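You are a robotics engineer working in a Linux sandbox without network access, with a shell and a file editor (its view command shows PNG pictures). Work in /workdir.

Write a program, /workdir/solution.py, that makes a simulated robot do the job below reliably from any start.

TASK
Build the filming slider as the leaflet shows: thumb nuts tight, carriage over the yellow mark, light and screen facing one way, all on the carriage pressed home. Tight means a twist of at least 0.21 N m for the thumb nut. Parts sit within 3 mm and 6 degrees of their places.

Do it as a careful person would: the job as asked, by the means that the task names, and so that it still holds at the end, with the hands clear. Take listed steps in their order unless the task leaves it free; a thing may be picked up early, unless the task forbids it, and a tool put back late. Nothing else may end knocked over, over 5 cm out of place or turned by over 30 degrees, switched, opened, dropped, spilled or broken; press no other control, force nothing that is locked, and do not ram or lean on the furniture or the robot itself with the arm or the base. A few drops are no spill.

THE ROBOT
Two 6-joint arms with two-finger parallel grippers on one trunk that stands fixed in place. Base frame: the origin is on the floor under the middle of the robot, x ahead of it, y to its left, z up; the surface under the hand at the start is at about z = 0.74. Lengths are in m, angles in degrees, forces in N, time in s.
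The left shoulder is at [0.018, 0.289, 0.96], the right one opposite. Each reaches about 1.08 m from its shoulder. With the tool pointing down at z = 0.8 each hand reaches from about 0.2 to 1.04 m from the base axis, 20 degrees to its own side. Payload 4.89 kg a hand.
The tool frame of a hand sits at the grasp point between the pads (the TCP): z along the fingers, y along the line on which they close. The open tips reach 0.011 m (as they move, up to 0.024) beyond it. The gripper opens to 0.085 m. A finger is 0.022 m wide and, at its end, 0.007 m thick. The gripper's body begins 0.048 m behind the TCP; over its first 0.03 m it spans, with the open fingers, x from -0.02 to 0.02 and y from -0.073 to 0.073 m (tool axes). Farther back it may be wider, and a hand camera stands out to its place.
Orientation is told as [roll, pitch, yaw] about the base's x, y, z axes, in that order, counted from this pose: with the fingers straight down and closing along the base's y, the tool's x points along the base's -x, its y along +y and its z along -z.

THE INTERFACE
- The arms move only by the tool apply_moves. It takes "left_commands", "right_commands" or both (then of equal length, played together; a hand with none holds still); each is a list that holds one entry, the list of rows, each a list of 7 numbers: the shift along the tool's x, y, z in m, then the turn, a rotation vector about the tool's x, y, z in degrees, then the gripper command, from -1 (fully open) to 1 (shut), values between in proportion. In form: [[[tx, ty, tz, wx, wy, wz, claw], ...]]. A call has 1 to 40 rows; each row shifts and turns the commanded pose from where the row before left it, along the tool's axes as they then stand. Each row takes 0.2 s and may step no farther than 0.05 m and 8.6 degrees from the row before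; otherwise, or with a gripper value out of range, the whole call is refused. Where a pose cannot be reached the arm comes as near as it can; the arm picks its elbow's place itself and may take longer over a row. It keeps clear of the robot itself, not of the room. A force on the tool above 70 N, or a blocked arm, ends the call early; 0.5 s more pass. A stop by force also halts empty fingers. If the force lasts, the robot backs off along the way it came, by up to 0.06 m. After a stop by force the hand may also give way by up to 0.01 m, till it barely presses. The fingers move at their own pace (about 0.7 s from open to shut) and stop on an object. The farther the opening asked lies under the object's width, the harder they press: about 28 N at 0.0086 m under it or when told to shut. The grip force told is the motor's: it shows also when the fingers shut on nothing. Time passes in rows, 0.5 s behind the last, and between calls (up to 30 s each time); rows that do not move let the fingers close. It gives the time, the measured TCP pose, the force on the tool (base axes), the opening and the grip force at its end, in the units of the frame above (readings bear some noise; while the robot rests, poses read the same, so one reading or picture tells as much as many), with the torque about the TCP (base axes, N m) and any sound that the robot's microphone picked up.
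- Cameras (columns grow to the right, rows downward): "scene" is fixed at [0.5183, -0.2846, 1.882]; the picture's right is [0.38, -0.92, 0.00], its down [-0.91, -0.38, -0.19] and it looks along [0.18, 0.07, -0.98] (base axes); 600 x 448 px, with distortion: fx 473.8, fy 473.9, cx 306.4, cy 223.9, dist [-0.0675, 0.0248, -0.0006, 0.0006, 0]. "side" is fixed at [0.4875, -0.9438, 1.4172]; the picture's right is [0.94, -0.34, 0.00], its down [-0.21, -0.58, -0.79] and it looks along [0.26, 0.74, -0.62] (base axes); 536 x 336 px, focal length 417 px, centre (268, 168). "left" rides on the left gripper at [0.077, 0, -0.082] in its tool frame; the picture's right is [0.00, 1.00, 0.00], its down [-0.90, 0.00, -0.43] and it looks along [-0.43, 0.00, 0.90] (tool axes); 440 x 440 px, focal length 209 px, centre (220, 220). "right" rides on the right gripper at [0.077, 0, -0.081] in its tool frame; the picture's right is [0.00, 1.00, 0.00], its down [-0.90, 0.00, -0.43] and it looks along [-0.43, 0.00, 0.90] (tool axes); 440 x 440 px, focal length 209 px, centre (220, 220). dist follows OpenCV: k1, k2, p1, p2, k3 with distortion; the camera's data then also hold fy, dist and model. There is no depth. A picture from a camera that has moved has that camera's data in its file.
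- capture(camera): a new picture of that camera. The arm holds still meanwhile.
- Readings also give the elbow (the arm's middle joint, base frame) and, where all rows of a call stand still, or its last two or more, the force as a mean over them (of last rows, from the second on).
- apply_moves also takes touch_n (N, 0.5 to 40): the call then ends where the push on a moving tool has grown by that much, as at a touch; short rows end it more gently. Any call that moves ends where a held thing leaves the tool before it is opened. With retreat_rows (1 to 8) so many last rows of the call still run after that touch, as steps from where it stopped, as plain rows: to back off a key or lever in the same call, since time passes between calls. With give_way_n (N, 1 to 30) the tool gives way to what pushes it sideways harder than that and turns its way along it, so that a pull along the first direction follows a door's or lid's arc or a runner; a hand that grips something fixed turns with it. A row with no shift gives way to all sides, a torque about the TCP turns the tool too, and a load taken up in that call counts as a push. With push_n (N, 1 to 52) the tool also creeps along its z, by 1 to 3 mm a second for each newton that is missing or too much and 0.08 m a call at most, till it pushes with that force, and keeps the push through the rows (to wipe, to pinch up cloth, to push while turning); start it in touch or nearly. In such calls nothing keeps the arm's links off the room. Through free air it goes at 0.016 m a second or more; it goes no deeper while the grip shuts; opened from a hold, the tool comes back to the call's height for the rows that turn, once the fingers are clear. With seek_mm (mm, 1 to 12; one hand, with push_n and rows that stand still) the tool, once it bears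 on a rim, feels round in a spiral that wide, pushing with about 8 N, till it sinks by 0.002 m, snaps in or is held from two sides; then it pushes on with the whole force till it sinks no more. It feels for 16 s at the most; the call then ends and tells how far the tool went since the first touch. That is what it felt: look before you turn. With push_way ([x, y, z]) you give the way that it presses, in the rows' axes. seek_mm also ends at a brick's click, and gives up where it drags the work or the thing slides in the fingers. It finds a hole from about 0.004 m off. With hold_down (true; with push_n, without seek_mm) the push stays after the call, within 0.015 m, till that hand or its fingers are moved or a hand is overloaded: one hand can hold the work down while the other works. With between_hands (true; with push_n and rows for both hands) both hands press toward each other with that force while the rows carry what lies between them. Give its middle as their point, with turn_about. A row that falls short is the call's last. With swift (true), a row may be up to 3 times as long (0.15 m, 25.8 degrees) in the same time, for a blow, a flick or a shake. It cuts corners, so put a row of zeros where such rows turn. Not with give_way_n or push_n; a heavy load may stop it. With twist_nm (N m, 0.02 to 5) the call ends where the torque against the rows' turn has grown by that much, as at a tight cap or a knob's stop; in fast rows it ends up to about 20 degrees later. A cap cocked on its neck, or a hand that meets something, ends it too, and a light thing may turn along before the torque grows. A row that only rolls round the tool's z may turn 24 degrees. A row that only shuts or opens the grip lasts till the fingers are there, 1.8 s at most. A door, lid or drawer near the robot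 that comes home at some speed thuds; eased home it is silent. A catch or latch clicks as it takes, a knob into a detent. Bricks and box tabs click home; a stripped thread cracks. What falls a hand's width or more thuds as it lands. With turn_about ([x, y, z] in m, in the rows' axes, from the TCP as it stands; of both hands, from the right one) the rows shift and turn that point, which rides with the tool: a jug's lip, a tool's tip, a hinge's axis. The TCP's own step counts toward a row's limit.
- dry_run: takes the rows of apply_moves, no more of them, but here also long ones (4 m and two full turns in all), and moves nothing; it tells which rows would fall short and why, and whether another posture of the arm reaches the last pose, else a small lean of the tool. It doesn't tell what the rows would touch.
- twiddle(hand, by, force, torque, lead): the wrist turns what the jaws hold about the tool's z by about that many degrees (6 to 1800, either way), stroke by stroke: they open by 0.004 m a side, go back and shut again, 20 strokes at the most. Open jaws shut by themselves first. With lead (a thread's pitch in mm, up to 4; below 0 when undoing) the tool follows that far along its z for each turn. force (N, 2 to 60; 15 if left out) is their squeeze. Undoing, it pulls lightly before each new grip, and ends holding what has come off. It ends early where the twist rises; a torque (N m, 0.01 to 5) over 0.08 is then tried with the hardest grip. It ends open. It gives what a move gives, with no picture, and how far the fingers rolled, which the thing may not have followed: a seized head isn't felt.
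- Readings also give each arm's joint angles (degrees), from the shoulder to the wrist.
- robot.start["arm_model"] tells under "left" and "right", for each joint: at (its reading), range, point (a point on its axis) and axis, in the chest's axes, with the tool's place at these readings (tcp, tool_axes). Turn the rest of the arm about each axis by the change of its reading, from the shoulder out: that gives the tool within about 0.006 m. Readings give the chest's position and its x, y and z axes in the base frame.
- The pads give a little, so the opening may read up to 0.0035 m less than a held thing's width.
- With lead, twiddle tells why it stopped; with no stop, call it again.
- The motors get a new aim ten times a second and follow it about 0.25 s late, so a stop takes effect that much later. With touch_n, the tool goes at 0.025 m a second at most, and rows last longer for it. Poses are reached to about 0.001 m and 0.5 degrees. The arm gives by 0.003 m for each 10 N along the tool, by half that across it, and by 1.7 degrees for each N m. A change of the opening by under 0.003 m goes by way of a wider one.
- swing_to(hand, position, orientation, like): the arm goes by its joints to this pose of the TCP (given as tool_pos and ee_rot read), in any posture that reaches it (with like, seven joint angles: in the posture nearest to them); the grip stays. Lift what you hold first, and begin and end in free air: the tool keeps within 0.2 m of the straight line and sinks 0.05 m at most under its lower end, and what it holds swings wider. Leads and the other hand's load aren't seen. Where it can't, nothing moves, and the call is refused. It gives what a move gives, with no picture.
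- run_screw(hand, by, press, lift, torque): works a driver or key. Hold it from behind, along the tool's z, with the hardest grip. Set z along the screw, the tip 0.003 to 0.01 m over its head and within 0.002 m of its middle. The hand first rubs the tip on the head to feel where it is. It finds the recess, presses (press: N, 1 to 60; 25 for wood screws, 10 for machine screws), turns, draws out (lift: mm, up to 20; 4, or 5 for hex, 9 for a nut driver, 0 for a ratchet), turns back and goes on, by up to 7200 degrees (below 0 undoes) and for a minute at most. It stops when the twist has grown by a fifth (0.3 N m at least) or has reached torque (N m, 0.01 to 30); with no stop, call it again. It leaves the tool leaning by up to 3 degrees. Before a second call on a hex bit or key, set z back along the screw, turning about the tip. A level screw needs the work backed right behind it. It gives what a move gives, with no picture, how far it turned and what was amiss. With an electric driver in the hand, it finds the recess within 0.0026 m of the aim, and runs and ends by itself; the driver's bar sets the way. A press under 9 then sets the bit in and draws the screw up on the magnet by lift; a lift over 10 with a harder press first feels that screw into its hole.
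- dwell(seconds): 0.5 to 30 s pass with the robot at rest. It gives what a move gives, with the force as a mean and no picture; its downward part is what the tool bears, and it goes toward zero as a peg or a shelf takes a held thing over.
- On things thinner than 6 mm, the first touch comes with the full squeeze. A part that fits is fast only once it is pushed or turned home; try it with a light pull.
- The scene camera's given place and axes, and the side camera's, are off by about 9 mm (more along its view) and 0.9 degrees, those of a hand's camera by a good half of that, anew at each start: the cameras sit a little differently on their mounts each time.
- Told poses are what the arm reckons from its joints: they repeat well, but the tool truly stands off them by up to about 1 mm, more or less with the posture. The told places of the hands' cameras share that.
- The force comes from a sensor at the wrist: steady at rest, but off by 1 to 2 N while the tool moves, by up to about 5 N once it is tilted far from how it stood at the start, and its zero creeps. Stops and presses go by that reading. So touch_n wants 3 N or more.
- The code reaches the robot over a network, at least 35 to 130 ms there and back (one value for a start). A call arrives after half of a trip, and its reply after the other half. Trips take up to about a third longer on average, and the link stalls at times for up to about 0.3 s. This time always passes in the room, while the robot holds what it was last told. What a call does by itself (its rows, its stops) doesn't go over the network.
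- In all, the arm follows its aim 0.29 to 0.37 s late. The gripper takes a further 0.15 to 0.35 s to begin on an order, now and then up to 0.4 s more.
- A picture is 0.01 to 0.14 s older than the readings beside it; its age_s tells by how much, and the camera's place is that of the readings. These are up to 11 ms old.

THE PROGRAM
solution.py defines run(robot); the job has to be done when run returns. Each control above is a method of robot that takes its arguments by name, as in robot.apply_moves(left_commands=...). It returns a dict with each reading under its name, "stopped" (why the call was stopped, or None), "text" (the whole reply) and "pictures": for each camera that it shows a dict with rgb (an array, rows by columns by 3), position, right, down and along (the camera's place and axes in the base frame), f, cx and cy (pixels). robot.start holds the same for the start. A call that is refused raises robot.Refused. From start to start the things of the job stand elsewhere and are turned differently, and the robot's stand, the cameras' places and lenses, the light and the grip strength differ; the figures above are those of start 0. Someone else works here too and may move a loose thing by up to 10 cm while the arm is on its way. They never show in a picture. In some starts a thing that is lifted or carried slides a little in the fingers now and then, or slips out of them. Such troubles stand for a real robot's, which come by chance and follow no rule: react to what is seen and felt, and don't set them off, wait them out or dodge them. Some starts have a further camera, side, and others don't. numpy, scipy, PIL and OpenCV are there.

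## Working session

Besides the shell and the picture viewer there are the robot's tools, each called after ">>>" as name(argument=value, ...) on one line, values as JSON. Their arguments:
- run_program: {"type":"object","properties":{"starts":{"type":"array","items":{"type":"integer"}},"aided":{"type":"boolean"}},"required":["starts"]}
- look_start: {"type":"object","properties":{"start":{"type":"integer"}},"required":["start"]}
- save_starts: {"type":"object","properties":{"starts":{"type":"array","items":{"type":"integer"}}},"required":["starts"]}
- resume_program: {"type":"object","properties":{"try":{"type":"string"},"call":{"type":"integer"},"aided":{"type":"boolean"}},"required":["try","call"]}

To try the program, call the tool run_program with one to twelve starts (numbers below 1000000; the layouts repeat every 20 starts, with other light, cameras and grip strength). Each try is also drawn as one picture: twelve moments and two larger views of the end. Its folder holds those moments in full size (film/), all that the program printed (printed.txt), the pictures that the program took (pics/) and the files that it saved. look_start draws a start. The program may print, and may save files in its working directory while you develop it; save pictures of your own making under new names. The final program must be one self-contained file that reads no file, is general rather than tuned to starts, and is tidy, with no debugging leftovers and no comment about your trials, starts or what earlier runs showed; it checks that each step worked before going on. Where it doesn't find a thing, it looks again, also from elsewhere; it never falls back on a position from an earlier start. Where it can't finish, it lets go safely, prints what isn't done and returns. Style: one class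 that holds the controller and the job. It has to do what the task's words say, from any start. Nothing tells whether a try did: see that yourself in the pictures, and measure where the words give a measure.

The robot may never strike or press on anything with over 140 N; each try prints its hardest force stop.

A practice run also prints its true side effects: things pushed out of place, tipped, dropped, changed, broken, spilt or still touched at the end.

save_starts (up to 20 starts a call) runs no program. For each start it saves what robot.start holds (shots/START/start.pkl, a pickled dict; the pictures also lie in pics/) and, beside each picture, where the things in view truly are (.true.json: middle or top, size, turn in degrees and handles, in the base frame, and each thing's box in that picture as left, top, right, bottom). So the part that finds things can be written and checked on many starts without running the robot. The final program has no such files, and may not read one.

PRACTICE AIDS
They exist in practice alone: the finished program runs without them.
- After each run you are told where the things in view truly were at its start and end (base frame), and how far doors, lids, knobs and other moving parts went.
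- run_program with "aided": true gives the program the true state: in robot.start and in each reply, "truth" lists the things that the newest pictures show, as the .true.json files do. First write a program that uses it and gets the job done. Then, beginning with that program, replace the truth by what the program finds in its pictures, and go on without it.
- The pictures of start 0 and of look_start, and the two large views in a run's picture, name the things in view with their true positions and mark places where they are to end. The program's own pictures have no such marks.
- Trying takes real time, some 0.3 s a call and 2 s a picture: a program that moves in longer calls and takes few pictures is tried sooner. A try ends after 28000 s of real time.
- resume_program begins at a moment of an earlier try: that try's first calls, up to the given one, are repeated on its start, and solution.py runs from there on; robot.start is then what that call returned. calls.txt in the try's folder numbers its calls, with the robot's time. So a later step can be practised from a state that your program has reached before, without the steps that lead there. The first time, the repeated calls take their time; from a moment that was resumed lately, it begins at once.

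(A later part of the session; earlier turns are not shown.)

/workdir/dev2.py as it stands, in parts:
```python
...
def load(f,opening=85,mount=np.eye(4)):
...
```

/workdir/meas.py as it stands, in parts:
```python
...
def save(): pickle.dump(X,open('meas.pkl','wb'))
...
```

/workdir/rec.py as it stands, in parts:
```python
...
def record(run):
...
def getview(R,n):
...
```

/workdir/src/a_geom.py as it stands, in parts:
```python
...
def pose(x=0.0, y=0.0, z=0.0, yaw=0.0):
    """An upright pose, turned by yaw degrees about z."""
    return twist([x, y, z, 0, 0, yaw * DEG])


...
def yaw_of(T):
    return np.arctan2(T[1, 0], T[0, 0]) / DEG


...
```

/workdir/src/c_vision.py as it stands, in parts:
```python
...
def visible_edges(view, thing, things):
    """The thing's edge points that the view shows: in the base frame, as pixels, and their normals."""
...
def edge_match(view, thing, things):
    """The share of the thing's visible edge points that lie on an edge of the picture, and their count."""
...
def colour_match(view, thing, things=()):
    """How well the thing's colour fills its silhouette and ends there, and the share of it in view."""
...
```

```bash
cd /workdir && cat src/e_job.py src/z_dev.py
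```

```text
    def survey(self):
        """Finds the bed, calibrates both cameras on it, and finds the leaflet and the parts."""
        bed = self.bed
        for hand in HANDS:
            self.fly(hand, hand_pose([0.62, 0.24 * SIDE[hand] - 0.07, self.table + 0.33]))
        far, near = [self.look(hand) for hand in HANDS], []
        score, bed.pose = max([(self.recognise([view], bed), bed.pose) for view in far], key=lambda pair: pair[0])
        bed.pose = pose(*bed.pose[:3, 3], wrap(yaw_of(bed.pose) + 90, 180) - 90)
        self.things.append(bed)
        middle = bed.pose[:3, 3]
        for hand in HANDS:
            s = SIDE[hand]
            for offset, distance, yaw, lean in (((-0.08, 0.33 * s, 0), 0.33, 40 * s, 0),
                                                ((0.14, 0.3 * s, 0), 0.37, -20 * s, 0),
                                                ((0.1, 0.05 * s, 0), 0.42, -10 * s, 12)):
                far.append(self.look_at(hand, middle + offset, distance, yaw, lean))
            for distance, yaw, lean in ((0.25, -90 * s, 0), (0.24, 0, 20), (0.22, 90 * s, 0)):
                near.append(self.look_at(hand, carry(bed.pose, [-0.13 * s, 0, 0.012]), distance, yaw, lean))
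        self.calibrate(far, near)
        self.take_stock(far, near)

    def calibrate(self, far, near):
        """Finds how the cameras sit on the hands, and the table's height."""
        for hand in HANDS:
            self.mounts[hand] = rough_mount([view for view in far + near if view.hand == hand])
        for view in far + near:
            view.camera = view.told @ self.mounts[view.hand]
            view.open = ~grow(silhouette(view, view.gripper, view.tool), 5)
        self.recognise(far[:2], self.bed)
        self.bed.pose = pose(*self.bed.pose[:3, 3], wrap(yaw_of(self.bed.pose) + 90, 180) - 90)
        fit_mounts(far, self.bed, self.mounts, (6, 5, 4, 3, 3))
        fit_mounts(far + near, self.bed, self.mounts, (5, 4, 3, 3, 2, 2, 2) * 2)
        self.table = self.bed.pose[2, 3]

    def take_stock(self, far, near):
        """Finds the leaflet, the parts and their holders in the views."""
        leaflet = new_thing("leaflet", leaflet_pose(far, self.bed)[1] @ LEAFLET_SLOPE)
        self.settle(far, leaflet)
        self.things += [leaflet, new_thing("prop", leaflet.pose @ inv(LEAFLET_SLOPE))]
        for name in KIT:
            thing = new_thing(name)
            thing.score = self.recognise(far, thing)
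            if thing.score < 0.2:
                raise Trouble("the %s was not found" % name)
            self.things.append(thing)
            if name in PALE_SIDE and facing(far + near, thing, self.things) < 0:
                thing.pose = thing.pose @ pose(yaw=180)
        rails, (phone,) = self.loose("rail"), self.loose("phone")
        self.things.append(new_thing("rack", pose(*(rails[0].pose + rails[1].pose)[:2, 3] / 2, self.table,
                                                  yaw_of(rails[0].pose))))
        self.things.append(new_thing("stand", pose(*phone.pose[:2, 3], self.table, yaw_of(phone.pose))))
        spots = np.array([thing.pose[:2, 3] for thing in self.things if thing.name in KIT])
        self.area = spots.min(0), spots.max(0)

    def loose(self, name):
        return [thing for thing in self.things if thing.name == name and not thing.support]

    # ---- choosing a hand and a grip

    @staticmethod
    def grasps(thing, leans):
        """Ways to hold a thing: the tool's pose in the thing's frame, the width there, and a cost."""
        for rank, grip in enumerate(KINDS[thing.name].grips):
            for turn in (0, 180) if thing.period else range(0, 360, 20):
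                for lean in leans:
                    height = grip.tip + 0.011 * abs(np.sin((grip.lean + lean) * DEG))
                    tips = pose(yaw=grip.yaw + turn) @ hand_pose([-grip.aside, 0, height], 0, grip.lean + lean)
                    yield Record(pose=tips @ pose(z=-fingertip(grip.width)), width=grip.width,
                                 cost=abs(lean) + 3 * rank)

    def strain(self, hand, thing, at, grasp, rise):
        """How awkward it is to hold the thing at a pose and to rise from there; infinite if it cannot be done."""
        T = at @ grasp.pose
        if not (self.reaches(hand, T) and self.reaches(hand, shifted(T, z=rise))):
            return np.inf
        if touching(HAND_BODY, T, thing.shape, at, 0.012):
            return np.inf
        way = [shifted(T, z=z) for z in np.linspace(0, rise, 4)]
        if not all(self.clear(hand, step, grasp.width + GAP, 0.0015, [thing]) for step in way):
            return np.inf
        posture = self.posture(hand, way[-1])
        cramped = not self.clear(hand, T, grasp.width + GAP, 0.007, [thing])
        return 5 * cramped + (posture.roll / 70) ** 2 + 8 * ramp(posture.spare, 0.08, 0) + abs(posture.heading) / 30

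    def plan(self, thing, goal, rise, leans, hands=HANDS, start=None):
        """The best hand and grasp that take the thing to the goal or a pose that looks the same, or None."""
        start = thing.pose if start is None else start
        goals = [goal @ pose(yaw=yaw) for yaw in range(0, 360, thing.period or 20)]
        best = None
        for grasp in sorted(self.grasps(thing, leans), key=lambda g: g.cost):
            for hand in hands:
                cost = grasp.cost + self.strain(hand, thing, start, grasp, thing.shape.high[2] + 0.02)
                for at in goals:
                    if cost < (best.cost if best else np.inf):
                        total = cost + self.strain(hand, thing, at, grasp, rise)
                        if total < (best.cost if best else np.inf):
                            best = Record(thing=thing, hand=hand, grasp=grasp, turn=inv(goal) @ at, cost=total)
        return best

    # ---- taking a part

    def sight(self, hand, thing):
        """Looks at a loose thing from where the hand is and fits its pose."""
        view = self.look(hand)
        self.settle([view], thing, (7, 5, 4, 3, 2, 2))
        self.note("sight", thing.name, self.rating([view], thing))
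        if self.rating([view], thing) < 0.15:
            raise Trouble("the %s is not where it was" % thing.name)
        return view

    def pick(self, hand, thing, grasp):
        """Takes a thing from the table and lifts it."""
        def above(height):
            return shifted(thing.pose @ grasp.pose, z=height)

        views = []
        if thing.name == "rail" or thing.name in PALE_SIDE:
            heading = self.posture(hand, above(0)).heading
            self.look_at(hand, carry(thing.pose, thing.shape.middle), 0.28,
                         heading + wrap(yaw_of(thing.pose) + 90 - heading, 180), look=False)
            views.append(self.sight(hand, thing))
            if thing.name in PALE_SIDE:
                self.note("facing", facing(views, thing, self.things))
        over = thing.shape.high[2] - carry(grasp.pose, [0, 0, fingertip(grasp.width)])[2] + 0.012
        self.set_opening(hand, FULL_OPENING)
        self.travel(hand, self.drawn_in(hand, above(over + 0.06)))
        self.sight(hand, thing)
        self.set_opening(hand, grasp.width + GAP)
        self.move(hand, above(over), step=0.015, rest=2)
        self.sight(hand, thing)
        self.move(hand, above(over - 0.005))
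        if self.move(hand, above(0), step=0.005, touch_n=7):
            self.move(hand, above(over))
            raise Trouble("the fingers met something beside the %s" % thing.name)
        self.move(hand, above(0))
        self.grip(hand, grasp.width - 0.005 if thing.name == "windscreen" else 0)
        if not -0.006 < self.opening(hand) - grasp.width < 0.003:
            raise Trouble("the fingers did not close on the %s" % thing.name)
        before = thing.pose
        thing.pose = shifted(thing.pose, *(-self.tool(hand)[:3, 1] * (inv(self.tool(hand)) @ thing.pose)[1, 3]))
        view = self.look(hand)
        self.settle([view], thing, (4, 3, 2, 2))
        self.note("match", edge_match(view, thing, self.things))
        self.note("grasped", self.opening(hand), untwist(inv(before) @ thing.pose), untwist(inv(self.tool(hand) @ inv(grasp.pose)) @ thing.pose))
        self.held[hand] = Record(thing=thing, seat=inv(self.tool(hand)) @ thing.pose, grasp=grasp)
        self.check_hold(hand, view)
        if self.move(hand, shifted(self.tool(hand), z=0.035), step=0.008):
            raise Trouble("the %s did not come up" % thing.name)

    # ---- putting a part on

    def restack(self):
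        """Puts the slider's parts, as known, back on their places on the level bed."""
        self.bed.pose = pose(*self.bed.pose[:2, 3], self.table, yaw_of(self.bed.pose))
        for thing in self.built[1:]:
            thing.pose = thing.support.pose @ thing.place

    def gauge(self, view, support):
        """Fits the slider as a whole, then what rides on the rails, then the support alone."""
        self.restack()
        before = self.bed.pose
        fit([view], self.built, self.things, (2, 2, 0.6), (0.1, 0.1, 0.7), self.bed.pose)
        self.note("bed", untwist(inv(before) @ self.bed.pose))
        names = [thing.name for thing in self.built]
        if "carriage" in names:
            tower = self.built[names.index("carriage"):]
            fit([view], tower, self.things, (3, 0.4, 0.3), (0.3, 0.2, 0.4), tower[0].pose)
            tower[0].place[0, 3] = (inv(self.bed.pose) @ tower[0].pose)[0, 3]
            self.note("tower", untwist(inv(self.bed.pose) @ tower[0].pose))
        if support.support:
            before = support.pose
            fit([view], [support], self.things, (0.5, 0.5, 0.2), (0.2, 0.2, 0.6), support.pose, (3, 2, 2))
            self.note("support", untwist(inv(before) @ support.pose))

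    def check_hold(self, hand, view):
        """Fits the held part's seat in the fingers, allowing for a slide."""
        held, tool = self.held[hand], self.tool(hand)
        thing, kept = held.thing, tool @ held.seat
        pads = tool @ pose(z=fingertip(held.grasp.width) - 0.005)
        fits = []
        for drop in (0, 0.003, 0.006, 0.009):
            for tilt in (0, -5, 5):
                thing.pose = shifted(pads @ twist([0, 0, 0, 0, tilt * DEG, 0]) @ inv(pads) @ kept, z=-drop)
                fit([view], [thing], self.things, (2, 0.3, 2), (0.3, 3, 0.3), pads, (5, 4, 3, 2, 2, 2))
                fits.append((edge_match(view, thing, self.things)[0], thing.pose))
        loose = max(fits, key=lambda pair: pair[0])
        thing.pose = kept
        fit([view], [thing], self.things, (0.3, 0.2, 0.1), (0.1, 0.2, 0.2), pads, (3, 2, 2))
        firm = edge_match(view, thing, self.things)[0]
        self.note("hold", firm, untwist(inv(pads) @ thing.pose @ inv(kept) @ pads), loose[0], untwist(inv(pads) @ loose[1] @ inv(kept) @ pads))
        if loose[0] > firm + 0.1:
            thing.pose = loose[1]
            self.note("SLID")
        held.seat = inv(tool) @ thing.pose

    def put_on(self, hand, support, place, travel):
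        """Brings the held part over its place, slides it on by touch and presses it home."""
        held = self.held[hand]
        thing = held.thing

        def above(height):
            return shifted(support.pose @ place @ inv(held.seat), z=height)

        def left():
            return untwist(inv(support.pose @ place) @ thing.pose)

        self.travel(hand, self.drawn_in(hand, above(travel + 0.03)))
        for gap in (0.018, 0.008):
            self.move(hand, above(travel + gap), step=0.005, rest=2)
            view = self.look(hand)
            self.check_hold(hand, view)
            self.gauge(view, support)
            self.note("hover", left())
        for gap in (0.005, 0.004, 0.003, 0.0025, 0.002, 0.0015):
            self.move(hand, above(travel + gap), step=0.002, rest=1)
            self.note("near", left())
            if norm(left()[:2]) < 0.00035:
                break
        self.move(hand, shifted(self.tool(hand), z=-left()[2] - 0.003), step=0.002, touch_n=5)
        self.note("down", left())
        self.look(hand)
        if left()[2] > travel - 0.002 and thing.name != "nut":
            self.play(hand, self.still(hand, 6), push_n=10, push_way=self.downward(hand))
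            self.note("nudged", left())
        if left()[2] > travel - 0.002 and thing.name != "nut":
            self.play(hand, self.still(hand, 5), push_n=15, seek_mm=3, push_way=self.downward(hand))
            self.note("seek", left())
        if thing.name == "nut":
            self.screw(hand, left)
        else:
            self.play(hand, self.still(hand, 10), push_n=25, push_way=self.downward(hand))
            self.note("pressed", left())
        self.look(hand)
        self.held[hand] = None
        thing.support, thing.place = support, place.copy()
        self.built.append(thing)
        self.grip(hand, held.grasp.width + GAP)
        self.move(hand, shifted(self.tool(hand), z=thing.shape.high[2] + 0.012), step=0.01)
        self.set_opening(hand, FULL_OPENING)
        self.travel(hand, self.drawn_in(hand, shifted(self.tool(hand), z=0.04)))
        view = self.look(hand)
        self.gauge(view, support)
        fit([view], [thing], self.things, 2, 2, thing.pose)
        self.note("placed", thing.name, left(), edge_match(view, thing, self.things))

    def downward(self, hand):
        return [float(-c) for c in self.tool(hand)[2, :3]]

    def screw(self, hand, left):
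        for _ in range(8):
            self.act("twiddle", hand=hand, by=1800, force=15, torque=0.3, lead=1.0)
            self.note("twiddle", left())
            if self.state["stopped"]:
                break

    def build(self):
        self.survey()
        for name, under, at, travel in STEPS:
            support = next(thing for thing in self.built if thing.name == under)
            place, travel = pose(*MM * np.array(at)), travel * MM
            leans = (0,) if name == "nut" else (0, -12, 12, 22, -22)
            plans = [self.plan(thing, support.pose @ place, travel + 0.02, leans) for thing in self.loose(name)]
            plan = min(filter(None, plans), key=lambda p: p.cost)
            self.note("STEP", name, plan.hand, hand_angles(plan.thing.pose @ plan.grasp.pose), plan.cost)
            self.pick(plan.hand, plan.thing, plan.grasp)
            self.put_on(plan.hand, support, place @ plan.turn, travel)
        for hand in HANDS:
            self.fly(hand, self.home(hand))


def _fmt(a):
    if isinstance(a, np.ndarray) and a.shape == (6,):
        return "[%.2f %.2f %.2f | %.2f %.2f %.2f]" % (*(a[:3] * 1000), *(a[3:] / DEG))
    if isinstance(a, (float, np.floating)):
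        return "%.4g" % a
    if isinstance(a, (tuple, list, np.ndarray)):
        return "(" + " ".join(_fmt(x) for x in a) + ")"
    return str(a)


class Dev(SliderBuilder):
    def __init__(self, robot):
        super().__init__(robot)
        self.logf = open("log.txt", "w")
        self.calls = 0
        self.pending = []
        self.record = []

    def note(self, *a):
        self.logf.write(" ".join(_fmt(x) for x in a) + "\n")
        self.logf.flush()

    def flush(self):
        for n, v in self.pending:
            self.record.append(dict(n=n, hand=v.hand, told=v.told, camera=v.camera, tool=v.tool, f=v.f, centre=v.centre,
                                    opening=v.opening, held=v.held,
                                    things=[(t.name, t.pose.copy()) for t in self.things if t.pose is not None]))
        self.pending = []

    def act(self, control, **arguments):
        self.flush()
        self.calls += 1
        s = super().act(control, **arguments)
        hand = arguments.get("hand") or ("left" if "left_commands" in arguments else "right")
        rows = arguments.get(hand + "_commands", [[]])[0]
        extra = {k: v for k, v in arguments.items() if not k.endswith("_commands") and k not in ("hand", "push_way")}
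        self.note("   #%d" % self.calls, "%.1f" % s["clock"], control[:5], hand[0], len(rows), extra or "", s[hand + "_tool_pos"], "F",
                  s[hand + "_contact_force"], "T", s[hand + "_torque"], "w", s[hand + "_grip_width"], s[hand + "_finger_force"],
                  (s["stopped"] or "")[:70])
        odd = {k: v for k, v in s.items() if k not in ("text", "pictures", "clock", "stopped") and not k.startswith(("left", "right", "chest", "stopped in row"))}
        lines = [l for l in s["text"].split("\n") if not l.startswith(("left", "right", "chest", "clock", "stopped in row"))]
        if odd or lines:
            self.note("      >", odd, lines)
        return s

    def look(self, hand):
        self.flush()
        self.calls += 1
        v = super().look(hand)
        v.opening = self.opening(hand)
        v.held = self.held[hand].thing.name if self.held[hand] else None
        self.pending.append((self.calls, v))
        self.note("   #%d" % self.calls, "look", hand)
        return v


def run(robot):
    import pickle, traceback, time
    b = Dev(robot)
    t0 = time.process_time()
    try:
        b.build()
    except Exception:
        print(traceback.format_exc()[-900:])
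        b.note(traceback.format_exc())
    finally:
        b.flush()
        print("built", len(b.built) - 1, "calls", b.calls, "cpu %.0f" % (time.process_time() - t0))
        pickle.dump(dict(views=b.record, mounts=b.mounts, table=b.table), open("record.pkl", "wb"))
```

```bash
cd /workdir && ls runs/ runs/009_start3 && tail -75 runs/009_start3/log.txt | cut -c1-230 && cat rec.py
```

```text
runs/:
002_start2
003_start2
004_start2
005_start2
006_start0
006_start11
006_start16
006_start18
006_start2
006_start3
007_start3
008_start3
009_start3

runs/009_start3:
calls.txt
film
film.png
log.txt
pics
printed.txt
record.pkl
solution.py
   #239 573.5 apply r 4 {'touch_n': 7} (0.4772 -0.4624 0.7687) F (0.3 0 -0.4) T (-0.03 0.03 0.02) w 0.0384 0.1 
   #240 574.5 apply r 1  (0.4783 -0.4631 0.7674) F (0.3 -0.2 -0.1) T (0.01 0.06 0.03) w 0.0384 0.1 
   #241 576.0 apply r 2  (0.4783 -0.4631 0.7674) F (0.2 0.2 -0.1) T (-0.04 0.05 0.02) w 0.0279 37.5 
   #242 look right
match (0.6174 69)
grasped 0.0279 [0.06 -0.46 0.00 | -0.00 -0.00 0.00] [-0.49 0.04 0.82 | -0.00 -0.00 0.10]
hold 0.6178 [-0.00 -0.00 -0.00 | 0.00 -0.01 -0.00] 0.621 [-0.39 0.01 0.28 | 0.01 -2.63 0.00]
   #243 578.0 apply r 5  (0.4783 -0.4628 0.8028) F (0.2 0.4 -0.6) T (-0.08 0.04 0) w 0.0279 37.4 
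   #244 582.2 apply r 17  (0.5817 -0.171 0.8574) F (0.5 0.2 -0.3) T (-0.04 0.07 0.01) w 0.0279 37.7 
   #245 584.0 apply r 5  (0.5824 -0.1716 0.8456) F (0.5 0.1 -0.4) T (-0.04 0.09 0.02) w 0.0279 38.2 
   #246 look right
hold 0.5891 [0.18 -0.03 0.02 | -0.00 -0.00 -0.00] 0.605 [0.22 -0.09 0.31 | 0.00 -0.55 -0.00]
bed [-0.16 -0.17 0.37 | 0.01 0.07 0.04]
hover [-0.37 -0.41 31.01 | -0.28 0.32 -0.10]
   #247 585.9 apply r 4  (0.5831 -0.1708 0.8361) F (0.3 0.1 -0.5) T (-0.02 0.05 0.03) w 0.0279 37.7 
   #248 look right
hold 0.5837 [0.18 0.02 0.02 | 0.00 -0.00 0.00] 0.6063 [-0.92 0.03 1.39 | 0.01 -0.87 0.00]
bed [-0.44 -0.03 0.73 | 0.02 0.08 0.06]
hover [0.36 -0.11 21.16 | -0.05 -0.18 -0.17]
   #249 587.7 apply r 3  (0.583 -0.1709 0.8328) F (0.4 0.1 -0.6) T (-0.02 0.07 0.01) w 0.0279 37.6 
near [0.22 -0.17 17.86 | -0.04 -0.18 0.33]
   #250 590.1 apply r 11 {'touch_n': 5} (0.5826 -0.1703 0.8211) F (0.2 0.9 0.1) T (-0.04 0.04 0.02) w 0.0279 37.7 stopped in row 9 (right hand): the force on the tool changed by as muc
down [0.11 0.53 6.16 | -0.04 -0.18 0.33]
   #251 look right
   #252 655.4 twidd r 0 {'by': 1800, 'force': 15, 'torque': 0.3, 'lead': 1.0} (0.5804 -0.1704 0.8199) F (0.2 0.4 -0.3) T (-0.07 0.04 0.01) w 0.042 0.1 
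      > {'fingers rolled': 1040.0, 'strokes': 7} (fingers rolled: 1040.0 strokes: 7)
twiddle [-0.60 1.19 4.96 | -0.89 -1.09 -139.26]
   #253 719.0 twidd r 0 {'by': 1800, 'force': 15, 'torque': 0.3, 'lead': 1.0} (0.5806 -0.1703 0.8186) F (0 0.6 -0.2) T (-0.09 0.02 0.01) w 0.0416 0.1 
      > {'fingers rolled': 900.0, 'strokes': 6} (fingers rolled: 900.0 strokes: 6)
twiddle [-0.54 1.75 3.66 | -0.76 0.47 -139.37]
   #254 756.8 twidd r 0 {'by': 1800, 'force': 15, 'torque': 0.3, 'lead': 1.0} (0.5805 -0.1705 0.8182) F (0 0.4 -0.3) T (-0.05 0.01 0.02) w 0.042 0 the twist at the wrist rose to the torque asked for
      > {'fingers rolled': 325.0, 'strokes': 4} (fingers rolled: 325.0 strokes: 4 stopped: the twist at the wrist rose to the torque asked for)
twiddle [-1.81 1.93 3.27 | -0.28 0.69 -55.96]
   #255 look right
   #256 758.6 apply r 2  (0.5805 -0.1705 0.8182) F (0.2 0.4 -0.4) T (-0.06 0.04 0.01) w 0.0387 0.1 
   #257 760.0 apply r 3  (0.5807 -0.1705 0.847) F (0.2 0.2 0) T (-0.05 0.03 -0.01) w 0.0387 0 
   #258 761.5 apply r 4  (0.5805 -0.1706 0.887) F (-0.2 0 -0.3) T (-0.01 -0.01 0) w 0.0852 0 
   #259 look right
bed [0.15 -0.07 0.64 | -0.00 0.01 -0.30]
placed nut [-0.05 -0.16 -0.36 | -0.01 -0.42 0.00] (0.8545 77)
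STEP carriage left (-49.23 6.627e-13) 2.613
   #260 766.9 apply r 20  (0.4201 -0.6604 1.038) F (0.2 -0.1 -0.5) T (0.01 0.04 0.01) w 0.0852 0 
   #261 771.1 apply l 17  (0.4929 0.3214 0.8641) F (1.1 -0.1 1.5) T (0.03 0.18 0.01) w 0.0852 0 
   #262 look left
sight carriage 0.63
   #263 773.2 apply l 6  (0.4933 0.3222 0.8041) F (1 -0.2 1.6) T (0.04 0.16 0.02) w 0.0316 0.1 
   #264 look left
sight carriage 0.459
   #265 774.3 apply l 1  (0.4935 0.3221 0.7989) F (1.3 0.1 1.3) T (0.01 0.21 0.02) w 0.0316 0.1 
   #266 775.8 apply l 4 {'touch_n': 7} (0.4928 0.3213 0.7832) F (1.2 -0.1 1.3) T (0.03 0.19 0) w 0.0316 0 
   #267 776.7 apply l 1  (0.4934 0.3223 0.7834) F (0.9 -0.7 1.2) T (0.11 0.15 0.02) w 0.0316 0.1 
   #268 778.5 apply l 2  (0.4933 0.3222 0.7834) F (-0.5 0.1 2.3) T (-0.19 0.15 -0.06) w 0.02 38.2 
   #269 look left
match (0.7696 219)
grasped 0.02 [-0.31 -0.11 0.00 | 0.00 -0.00 0.12] [-0.82 0.29 -0.25 | 0.10 0.20 -0.13]
hold 0.7677 [-0.04 0.00 0.01 | 0.00 0.06 -0.01] 0.7684 [-0.13 -0.00 0.16 | 0.04 0.34 -0.02]
   #270 780.7 apply l 5  (0.4934 0.322 0.8186) F (1 0.1 -1.9) T (0.01 0.17 -0.01) w 0.02 37.7 
   #271 783.8 apply l 16  (0.5814 0.0287 0.875) F (0.5 -0.1 0.9) T (0.06 0.09 0.02) w 0 30.6 stopped in row 13 (left hand): the held thing left the tool; the comma
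Traceback (most recent call last):
  File "solution.py", line 1209, in run
    b.build()
    ~~~~~~~^^
  File "solution.py", line 1143, in build
    self.put_on(plan.hand, support, place @ plan.turn, travel)
    ~~~~~~~~~~~^^^^^^^^^^^^^^^^^^^^^^^^^^^^^^^^^^^^^^^^^^^^^^^
  File "solution.py", line 1084, in put_on
    self.travel(hand, self.drawn_in(hand, above(travel + 0.03)))
    ~~~~~~~~~~~^^^^^^^^^^^^^^^^^^^^^^^^^^^^^^^^^^^^^^^^^^^^^^^^^
  File "solution.py", line 790, in travel
    self.fly(hand, goal)
    ~~~~~~~~^^^^^^^^^^^^
  File "solution.py", line 802, in fly
    raise Trouble("the %s arm was stopped on its way: %s" % (hand, stop))
<run_path>.Trouble: the left arm was stopped on its way: stopped in row 13 (left hand): the held thing left the tool; the commanded pose is now the measured one

exec(open('/workdir/dev3.py').read())
import os
np.set_printoptions(suppress=True,precision=2,linewidth=170)
def record(run):
    d=glob.glob(f'/workdir/runs/{run}*')[0]
    R=pickle.load(open(d+'/record.pkl','rb'))
    files=sorted(f for f in glob.glob(d+'/pics/*.png') if not os.path.basename(f).startswith('000_'))
    files.sort(key=lambda f:int(os.path.basename(f).split('_')[0]))
    files=[f for f in files if 'left' in f or 'right' in f]
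    assert len(files)==len(R['views']),(len(files),len(R['views']))
    R['by']={r['n']:dict(r,file=f) for r,f in zip(R['views'],files)}
    return R
_tint={}
def getview(R,n):
    r=R['by'][n]; rgb=np.array(Image.open(r['file']).convert('RGB'))
    v=Record(name='#%d %s'%(n,r['held'] or ''),hand=r['hand'],told=r['told'],camera=r['told']@R['mounts'][r['hand']],rgb=rgb,channels=edge_channels(rgb),f=r['f'],centre=r['centre'],tool=r['tool'],gripper=gripper_shape(round(r['opening']/MM)),opening=r['opening'],held=r['held'])
    v.open=~grow(silhouette(v,v.gripper,v.tool),6)
    t=tints(rgb); tt=table_tint(t,v.open)
    if tt is not None: _tint[v.hand]=tt
    v.colours=colour_maps(t-_tint[v.hand])
    things=[new_thing(name,T) for name,T in r['things']]
    return v,things
if __name__=='__main__':
    a=sys.argv[1:]
    opt=dict(x.split('=') for x in a if '=' in x); a=[x for x in a if '=' not in x]
    R=record(a[0]); ims=[]
    half=float(opt.get('half',220)); N=int(opt.get('N',560)); c=np.array(eval(opt.get('c','220,220')))
    for n in a[1:]:
        v,things=getview(R,int(n))
        show=[t for t in things if t.name not in ('leaflet','prop')]
        if 'raw' in opt: show=[new_thing('nut',pose(z=9))]
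        ims.append(overlay(v,show,things,half=half,centre=c,N=N))
    sheet(ims,'/workdir/v/r.png',int(opt.get('cols',3)))
```

View /workdir/start0/pics/000_side.png

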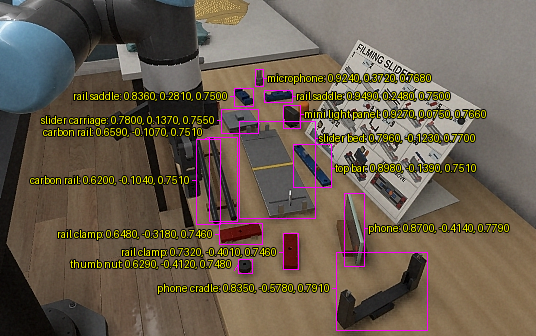

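>>> run_program(starts=[2])

```text
start 2: the program ran to its end; ended at 195 s after 92 calls; force stops 0; side effects: none; picture: runs/010_start2/film.png
truly, at the start (base frame, m): slider bed middle [0.586, -0.146, 0.77], turned -89.0 degrees; rail saddle middle [0.5, 0.282, 0.75], turned 161.0 degrees; carbon rail middle [0.409, -0.206, 0.751], turned -82.0 degrees; rail clamp middle [0.558, -0.436, 0.746], turned 169.0 degrees; rail saddle middle [0.523, 0.149, 0.75], turned -69.0 degrees; carbon rail middle [0.449, -0.201, 0.751], turned -82.0 degrees; rail clamp middle [0.457, -0.477, 0.746], turned 72.0 degrees; slider carriage middle [0.879, 0.083, 0.755], turned -86.0 degrees; phone middle [0.701, -0.481, 0.779], turned -72.0 degrees; thumb nut middle [0.742, 0.18, 0.748], turned 11.0 degrees; thumb nut middle [0.606, -0.524, 0.748], turned 108.0 degrees; riser block middle [0.468, 0.035, 0.758], turned 61.0 degrees; phone cradle middle [0.533, -0.631, 0.791], turned -166.0 degrees; top bar middle [0.722, -0.187, 0.751], turned 92.0 degrees; mini light panel middle [0.722, -0.017, 0.766], turned 3.0 degrees; microphone middle [0.712, 0.088, 0.768], turned 129.0 degrees
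truly, at the end (base frame, m): slider bed middle [0.586, -0.146, 0.77], turned -89.0 degrees; rail saddle middle [0.585, 0.008, 0.763], turned 91.0 degrees; carbon rail middle [0.409, -0.206, 0.751], turned -82.0 degrees; rail clamp middle [0.558, -0.436, 0.746], turned 169.0 degrees; rail saddle middle [0.588, -0.301, 0.763], turned -90.0 degrees; carbon rail middle [0.449, -0.201, 0.751], turned -82.0 degrees; rail clamp middle [0.457, -0.477, 0.746], turned 72.0 degrees; slider carriage middle [0.879, 0.083, 0.755], turned -86.0 degrees; phone middle [0.701, -0.481, 0.779], turned -72.0 degrees; thumb nut middle [0.742, 0.18, 0.748], turned 11.0 degrees; thumb nut middle [0.606, -0.524, 0.748], turned 108.0 degrees; riser block middle [0.468, 0.035, 0.758], turned 61.0 degrees; phone cradle middle [0.533, -0.631, 0.791], turned -166.0 degrees; top bar middle [0.722, -0.187, 0.751], turned 92.0 degrees; mini light panel middle [0.722, -0.017, 0.766], turned 3.0 degrees; microphone middle [0.712, 0.088, 0.768], turned 129.0 degrees
Traceback (most recent call last):
  File "solution.py", line 1209, in run
    b.build()
    ~~~~~~~^^
  File "solution.py", line 1142, in build
    self.pick(plan.hand, plan.thing, plan.grasp)
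    ~~~~~~~~~^^^^^^^^^^^^^^^^^^^^^^^^^^^^^^^^^^^
  File "solution.py", line 1007, in pick
    self.sight(hand, thing)
    ~~~~~~~~~~^^^^^^^^^^^^^
  File "solution.py", line 985, in sight
    raise Trouble("the %s is not where it was" % thing.name)
<run_path>.Trouble: the rail is not where it was

built 2 calls 92 cpu 36
```

```bash
cd /workdir && grep -v '^   #' runs/010_start2/log.txt | head -60 | cut -c1-200; tail -25 runs/010_start2/log.txt | cut -c1-200 | head -14; python3 rec.py 010_start2 88 90 92 N=520
```

```text
STEP saddle right (21.49 -3.497e-15) 6.476
sight saddle 0.6052
sight saddle 0.5713
match (0.7847 262)
grasped 0.03 [-0.07 0.13 0.00 | -0.00 0.00 0.10] [0.05 0.37 0.55 | 0.20 -0.20 -0.14]
hold 0.788 [-0.01 0.00 0.04 | 0.00 -0.04 0.00] 0.7595 [-0.44 0.01 0.82 | -0.01 -0.25 -0.01]
hold 0.7321 [-0.30 -0.03 -0.01 | 0.00 0.01 -0.02] 0.7661 [-0.69 -0.04 0.32 | 0.01 -0.17 -0.03]
bed [-0.46 0.04 0.42 | -0.02 -0.00 -0.01]
hover [-0.49 0.75 64.75 | 0.04 -0.10 -0.19]
hold 0.762 [-0.04 0.01 -0.00 | 0.00 -0.05 -0.03] 0.7703 [-0.10 0.02 0.05 | 0.01 -0.19 -0.04]
bed [-0.32 -0.19 0.53 | -0.03 0.01 -0.00]
hover [0.10 -0.69 56.26 | -0.01 -0.09 0.34]
near [-0.04 0.36 52.96 | 0.09 0.41 -0.16]
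near [0.11 0.21 51.56 | -0.01 -0.09 -0.16]
down [0.05 -0.37 0.26 | -0.11 0.01 -0.16]
pressed [0.05 -0.47 0.16 | -0.11 0.01 -0.16]
bed [-0.16 -0.03 0.13 | -0.06 0.01 0.14]
placed saddle [-0.03 -0.22 -0.44 | 0.20 0.07 -0.27] (0.8726 247)
STEP saddle left (70.46 -4.492e-13) 7.081
sight saddle 0.5664
sight saddle 0.5119
match (0.7889 263)
grasped 0.03 [0.34 0.13 -0.00 | 0.00 -0.00 0.26] [0.40 -0.46 -0.25 | 0.00 0.00 0.03]
hold 0.7922 [-0.01 0.01 0.06 | -0.00 0.05 -0.01] 0.8032 [-0.43 0.03 0.69 | -0.03 -0.14 -0.03]
hold 0.7826 [0.25 -0.25 0.06 | 0.00 0.08 -0.03] 0.7893 [0.15 -0.31 0.47 | -0.02 -0.15 -0.01]
bed [1.14 -0.02 0.34 | -0.04 -0.01 -0.22]
hover [1.18 0.43 65.96 | 0.19 -0.20 0.38]
hold 0.8008 [-0.16 -0.26 0.01 | -0.00 -0.02 -0.00] 0.7985 [-0.45 -0.33 0.37 | -0.03 -0.29 0.01]
bed [0.28 0.30 0.25 | -0.04 -0.01 0.03]
hover [-0.11 0.70 56.24 | 0.17 -0.21 -0.15]
near [-0.13 -0.61 53.44 | -0.23 0.39 -0.15]
near [0.19 0.59 51.84 | 0.17 -0.21 0.35]
near [0.03 -0.57 51.24 | -0.33 -0.11 -0.15]
near [-0.08 -0.46 50.94 | 0.27 0.29 -0.15]
near [0.19 0.79 49.74 | 0.17 -0.21 -0.15]
near [-0.06 -0.37 49.24 | -0.33 -0.11 0.35]
down [-0.40 -0.04 0.54 | -0.23 -0.01 0.35]
pressed [-0.51 -0.29 0.24 | -0.13 -0.01 0.25]
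bed [0.21 -0.08 -0.39 | -0.06 0.03 -0.06]
placed saddle [-0.14 -0.11 -0.22 | 0.73 0.16 0.32] (0.9282 264)
STEP rail right (97.14 -3.643e-15) 8.539
sight rail 0.312
sight rail 0.1931
sight rail 0.1117
Traceback (most recent call last):
  File "solution.py", line 1209, in run
    b.build()
    ~~~~~~~^^
  File "solution.py", line 1142, in build
    self.pick(plan.hand, plan.thing, plan.grasp)
    ~~~~~~~~~^^^^^^^^^^^^^^^^^^^^^^^^^^^^^^^^^^^
  File "solution.py", line 1007, in pick
    self.sight(hand, thing)
    ~~~~~~~~~~^^^^^^^^^^^^^
  File "solution.py", line 985, in sight
    raise Trouble("the %s is not where it was" % thing.name)
<run_path>.Trouble: the rail is not where it was

STEP rail right (97.14 -3.643e-15) 8.539
   #86 184.0 apply l 25  (0.4191 0.6595 1.04) F (0.5 -0.2 0.1) T (0.03 0.05 0.02) w 0.0851 0 
   #87 188.4 apply r 18  (0.3855 -0.2148 0.9298) F (-0.1 -0.2 0.2) T (0.04 0 0.01) w 0.0851 0 
   #88 look right
sight rail 0.312
   #89 192.5 apply r 16  (0.4122 -0.2065 0.854) F (0.4 0.2 -0.1) T (-0.01 0.06 0.01) w 0.0851 0.1 
   #90 look right
sight rail 0.1931
   #91 194.5 apply r 6  (0.4112 -0.2073 0.7948) F (0 0.1 -0.1) T (0.01 0 0.01) w 0.0257 0.1 
   #92 look right
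sight rail 0.1117
Traceback (most recent call last):
  File "solution.py", line 1209, in run
    b.build()
```

View /workdir/v/r.png

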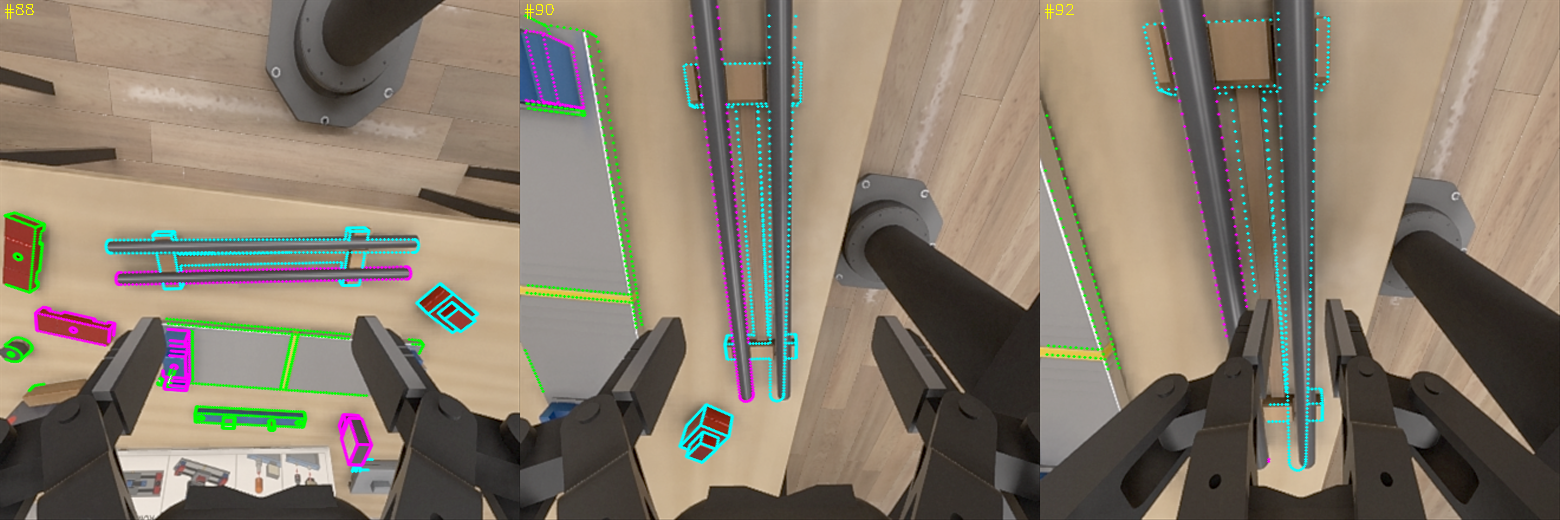

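```bash
cd /workdir && cat dev3.py; sed -n 1,80p dev2.py
```

```text
import json,glob,sys,pickle,time
exec(open('/workdir/dev2.py').read())
exec(compile(open('/workdir/src/d_class.py').read()+open('/workdir/src/e_job.py').read(),'class','exec'))
class Fake:
    def __init__(s,n): s.start=pickle.load(open(f'/workdir/shots/{n%20}/start.pkl','rb'))
def truth(n):
    T={}
    for f in glob.glob(f'/workdir/shots/{n%20}/pics/*.true.json'):
        for t in json.load(open(f))['things']: T[(t['name'],tuple(t['centre']))]=t
    return list(T.values())
def mkview(b,d,opening=85):
    v=Record(**d); v.camera=v.told@b.mounts[v.hand]; v.channels=edge_channels(v.rgb); v.gripper=gripper_shape(opening)
    v.open=~grow(silhouette(v,v.gripper,v.tool),6)
    t=tints(v.rgb); tt=table_tint(t,v.open)
    if tt is not None: b.tint[v.hand]=tt
    v.colours=colour_maps(t-b.tint[v.hand]); return v
def offline(n,run='006'):
    b=SliderBuilder(Fake(n))
    bed,ds=pickle.load(open(f'/workdir/runs/{run}_start{n}/survey.pkl','rb'))
    b.bed.pose=bed; b.things=[b.bed]; b.note=lambda *a:None
    return b,[mkview(b,d) for d in ds]
def report(b,n):
    tr=truth(n); out=[]
    for t in b.things:
        c=[x for x in tr if NAMES.get(x['name'])==t.name]
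        m=carry(t.pose,t.shape.middle)
        if not c: out.append('%s %s %.0f'%(t.name,np.round(m,3),yaw_of(t.pose))); continue
        x=min(c,key=lambda x:norm(m[:2]-x['centre'][:2]))
        out.append('%s %s y%.1f r%.2f'%(t.name,np.round((m-x['centre'])*1000,1),wrap(yaw_of(t.pose)-x['yaw'],t.period or 1) if t.period else 0,getattr(t,'score',0)))
    print('\n'.join(out))
import json,glob,sys,pickle,time
for _f in ('a_geom','b_kinds','c_vision'): exec(compile(open(f'/workdir/src/{_f}.py').read(),_f,'exec'))
from PIL import Image
TM=np.eye(4);TM[:3,:3]=np.array([[0,1,0],[-.9025,0,-.4307],[-.4307,0,.9025]]).T;TM[:3,3]=[.0768,0,-.0815]
def load(f,opening=85,mount=np.eye(4)):
    j=json.load(open(f[:-4]+'.json'))
    C=np.eye(4); M=np.array([j['right'],j['down'],j['along']]).T
    U,_,V=np.linalg.svd(M); C[:3,:3]=U@V; C[:3,3]=j['position']
    rgb=np.array(Image.open(f).convert('RGB'))
    v=Record(name=f.split('/')[-1][:-4],hand='left' if 'left' in f else 'right',told=C,camera=C@mount,rgb=rgb,channels=edge_channels(rgb),f=j['f'],centre=np.array([j['cx'],j['cy']])-0.5,tool=C@inv(TM),gripper=gripper_shape(opening))
    v.open=~grow(silhouette(v,v.gripper,v.tool),6)
    t=tints(rgb);v.colours=colour_maps(t-table_tint(t,v.open))
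    return v
def overlay(v,things,allthings=None,half=None,centre=None,N=600):
    pts=[visible_edges(v,t,allthings or things)[1] for t in things]
    p=np.vstack(pts)
    if centre is None: centre=(pts[0].min(0)+pts[0].max(0))/2 if len(pts[0]) else np.array([220,220])
    if half is None: half=(pts[0].max(0)-pts[0].min(0)).max()/2+12 if len(pts[0]) else 100
    z=N/(2*half)
    M=np.array([[z,0,N/2-z*centre[0]],[0,z,N/2-z*centre[1]]])
    im=cv2.warpAffine((255*(v.rgb/255.)**0.65).astype(np.uint8),M,(N,N),flags=cv2.INTER_CUBIC)
    for k,pp in enumerate(pts):
      for q in pp@M[:,:2].T+M[:,2]: cv2.circle(im,(int(q[0]*16),int(q[1]*16)),14,[(0,255,0),(255,0,255),(0,255,255)][k%3],-1,cv2.LINE_AA,4)
    cv2.putText(im,getattr(v,'name',''),(3,14),0,0.5,(255,255,0))
    return im
def sheet(ims,out,cols=3):
    while len(ims)%cols: ims.append(np.zeros_like(ims[0]))
    Image.fromarray(np.vstack([np.hstack(ims[i:i+cols]) for i in range(0,len(ims),cols)])).save(out)
NAMES={'slider bed':'bed','rail saddle':'saddle','carbon rail':'rail','rail clamp':'clamp','slider carriage':'carriage','phone':'phone','thumb nut':'nut','riser block':'riser','phone cradle':'cradle','top bar':'bar','mini light panel':'light','microphone':'microphone'}
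```

```bash
cd /workdir && cat > t11.py <<'EOF'
exec(open('/workdir/rec.py').read().split("if __name__")[0])
R=record('010_start2')
for n in (88,90,92):
    v,things=getview(R,n)
    rails=[t for t in things if t.name=='rail']
    for t in rails:
        print(n,np.round(t.pose[:3,3],4),round(yaw_of(t.pose),2),np.round(colour_match(v,t,things),2),np.round(edge_match(v,t,things),2))
v,things=getview(R,92)
for row in (60,140,200):
    print(row,[int(x) for x in v.rgb[row,195:240,1]])
    for t in [t for t in things if t.name=='rail']:
        P,px,nm=visible_edges(v,t,things)
        k=np.abs(px[:,1]-row)<12
        print('   ',np.round(px[k],1).tolist())
im=cv2.resize(v.rgb[0:300,120:320],None,fx=3.5,fy=3.5,interpolation=cv2.INTER_CUBIC)
c=cv2.resize((255*v.colours['plain'][0:300,120:320]).astype(np.uint8),None,fx=3.5,fy=3.5)
Image.fromarray(np.hstack([im,np.dstack([c]*3)])).save('v/r.png')
EOF
python3 t11.py; grep -i "rail" -A0 shots/2/pics/000_scene.true.json | head -5; python3 -c "
import json
for t in json.load(open('/workdir/shots/2/pics/000_scene.true.json'))['things']: print(t['name'],t.get('size'),t.get('centre'))"
```

```text
88 [ 0.45 -0.2   0.74] 97.99 [0.84 0.83] [  0.99 170.  ]
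88 [ 0.41 -0.21  0.74] 96.88 [0.77 0.72] [  0.57 170.  ]
90 [ 0.45 -0.2   0.74] 97.99 [0.89 0.69] [  0.98 145.  ]
90 [ 0.41 -0.21  0.74] 96.25 [0.61 0.68] [  0.46 143.  ]
92 [ 0.45 -0.2   0.74] 97.99 [0.82 0.36] [ 0.97 62.  ]
92 [ 0.41 -0.21  0.74] 96.09 [0.49 0.48] [  0.37 144.  ]
60 [13, 17, 13, 7, 17, 45, 33, 27, 28, 30, 32, 34, 36, 39, 40, 41, 41, 42, 43, 43, 45, 51, 63, 78, 79, 68, 64, 73, 77, 64, 49, 43, 39, 37, 34, 34, 40, 45, 38, 88, 85, 82, 81, 80, 81]
    [[110.5, 49.3], [113.0, 61.7]]
    [[233.7, 50.4], [233.4, 62.5], [202.2, 50.2], [202.4, 62.3]]
140 [56, 56, 55, 53, 50, 48, 45, 42, 41, 40, 44, 32, 28, 29, 30, 33, 35, 38, 39, 41, 41, 41, 42, 44, 53, 64, 63, 54, 59, 68, 59, 48, 42, 39, 38, 36, 38, 61, 91, 92, 90, 89, 91, 92, 94]
    [[156.4, 134.8], [157.7, 143.7], [127.9, 136.2], [129.7, 145.3]]
    [[231.4, 135.5], [231.2, 144.5], [204.2, 135.4], [204.5, 144.4]]
200 [40, 58, 61, 61, 64, 67, 66, 66, 64, 61, 60, 57, 56, 57, 40, 33, 34, 34, 35, 36, 36, 38, 38, 39, 43, 55, 73, 74, 60, 63, 70, 57, 44, 41, 38, 35, 38, 57, 78, 79, 77, 77, 78, 77, 78]
    [[164.6, 191.2], [165.7, 198.3], [166.7, 205.1], [167.6, 211.8], [139.5, 194.2], [141.0, 201.5], [142.4, 208.6]]
    [[229.9, 192.6], [229.7, 199.8], [229.5, 206.8], [205.6, 192.6], [205.8, 199.8], [206.0, 206.7]]
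{"time_s": 0.0, "things": [{"name": "slider bed", "centre": [0.586, -0.146, 0.77], "size": [0.356, 0.11, 0.061], "yaw": -89.0, "tilt": 0, "foot_top_z": [0.74, 0.801], "box": [197, 226, 336, 288]}, {"name": "rail saddle", "centre": [0.5, 0.282, 0.75], "size": [0.03, 0.09, 0.02], "yaw": 161.0, "tilt": 0, "foot_top_z": [0.74, 0.76], "box": [89, 305, 128, 323]}, {"name": "carbon rail", "centre": [0.409, -0.206, 0.751], "size": [0.338, 0.015, 0.015], "yaw": -82.0, "tilt": 9, "foot_top_z": [0.743, 0.76], "box": [235, 297, 362, 342]}, {"name": "rail clamp", "centre": [0.558, -0.436, 0.746], "size": [0.03, 0.09, 0.012], "yaw": 169.0, "tilt": 0, "foot_top_z": [0.74, 0.752], "box": [358, 243, 393, 256]}, {"name": "rail saddle", "centre": [0.523, 0.149, 0.75], "size": [0.03, 0.09, 0.02], "yaw": -69.0, "tilt": 0, "foot_top_z": [0.74, 0.76], "box": [144, 279, 171, 315]}, {"name": "carbon rail", "centre": [0.449, -0.201, 0.751], "size": [0.338, 0.015, 0.015], "yaw": -82.0, "tilt": 9, "foot_top_z": [0.743, 0.76], "box": [230, 282, 357, 327]}, {"name": "rail clamp", "centre": [0.457, -0.477, 0.746], "size": [0.03, 0.09, 0.012], "yaw": 72.0, "tilt": 0, "foot_top_z": [0.74, 0.752], "box": [390, 267, 405, 302]}, {"name": "slider carriage", "centre": [0.879, 0.083, 0.755], "size": [0.096, 0.092, 0.03], "yaw": -86.0, "tilt": 0, "foot_top_z": [0.74, 0.77], "box": [153, 150, 193, 189]}, {"name": "phone", "centre": [0.701, -0.481, 0.779], "size": [0.147, 0.008, 0.071], "yaw": -72.0, "tilt": 0, "foot_top_z": [0.744, 0.815], "box": [357, 176, 409, 210]}, {"name": "thumb nut", "centre": [0.742, 0.18, 0.748], "size": [0.028, 0.028, 0.017], "yaw": 11.0, "tilt": 0, "foot_top_z": [0.74, 0.757], "box": [137, 214, 147, 225]}, {"name": "thumb nut", "centre": [0.606, -0.524, 0.748], "size": [0.028, 0.028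, 0.017], "yaw": 108.0, "tilt": 0, "foot_top_z": [0.74, 0.757], "box": [398, 222, 409, 233]}, {"name": "riser block", "centre": [0.468, 0.035, 0.758], "size": [0.05, 0.036, 0.036], "yaw": 61.0, "tilt": 0, "foot_top_z": [0.74, 0.776], "box": [191, 301, 215, 322]}, {"name": "phone cradle", "centre": [0.533, -0.631, 0.791], "size": [0.176, 0.036, 0.102], "yaw": -166.0, "tilt": 0, "foot_top_z": [0.74, 0.842], "box": [430, 208, 470, 279]}, {"name": "top bar", "centre": [0.722, -0.187, 0.751], "size": [0.18, 0.024, 0.023], "yaw": 92.0, "tilt": 0, "foot_top_z": [0.74, 0.763], "box": [241, 196, 307, 217]}, {"name": "mini light panel", "centre": [0.722, -0.017, 0.766], "size": [0.056, 0.026, 0.053], "yaw": 3.0, "tilt": 0, "foot_top_z": [0.74, 0.793], "box": [204, 201, 219, 226]}, {"name": "microphone", "centre": [0.712, 0.088, 0.768], "size": [0.028, 0.028, 0.056], "yaw": 129.0, "tilt": 0, "foot_top_z": [0.74, 0.796], "box": [167, 217, 181, 231]}]}
slider bed [0.356, 0.11, 0.061] [0.586, -0.146, 0.77]
rail saddle [0.03, 0.09, 0.02] [0.5, 0.282, 0.75]
carbon rail [0.338, 0.015, 0.015] [0.409, -0.206, 0.751]
rail clamp [0.03, 0.09, 0.012] [0.558, -0.436, 0.746]
rail saddle [0.03, 0.09, 0.02] [0.523, 0.149, 0.75]
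carbon rail [0.338, 0.015, 0.015] [0.449, -0.201, 0.751]
rail clamp [0.03, 0.09, 0.012] [0.457, -0.477, 0.746]
slider carriage [0.096, 0.092, 0.03] [0.879, 0.083, 0.755]
phone [0.147, 0.008, 0.071] [0.701, -0.481, 0.779]
thumb nut [0.028, 0.028, 0.017] [0.742, 0.18, 0.748]
thumb nut [0.028, 0.028, 0.017] [0.606, -0.524, 0.748]
riser block [0.05, 0.036, 0.036] [0.468, 0.035, 0.758]
phone cradle [0.176, 0.036, 0.102] [0.533, -0.631, 0.791]
top bar [0.18, 0.024, 0.023] [0.722, -0.187, 0.751]
mini light panel [0.056, 0.026, 0.053] [0.722, -0.017, 0.766]
microphone [0.028, 0.028, 0.056] [0.712, 0.088, 0.768]
```

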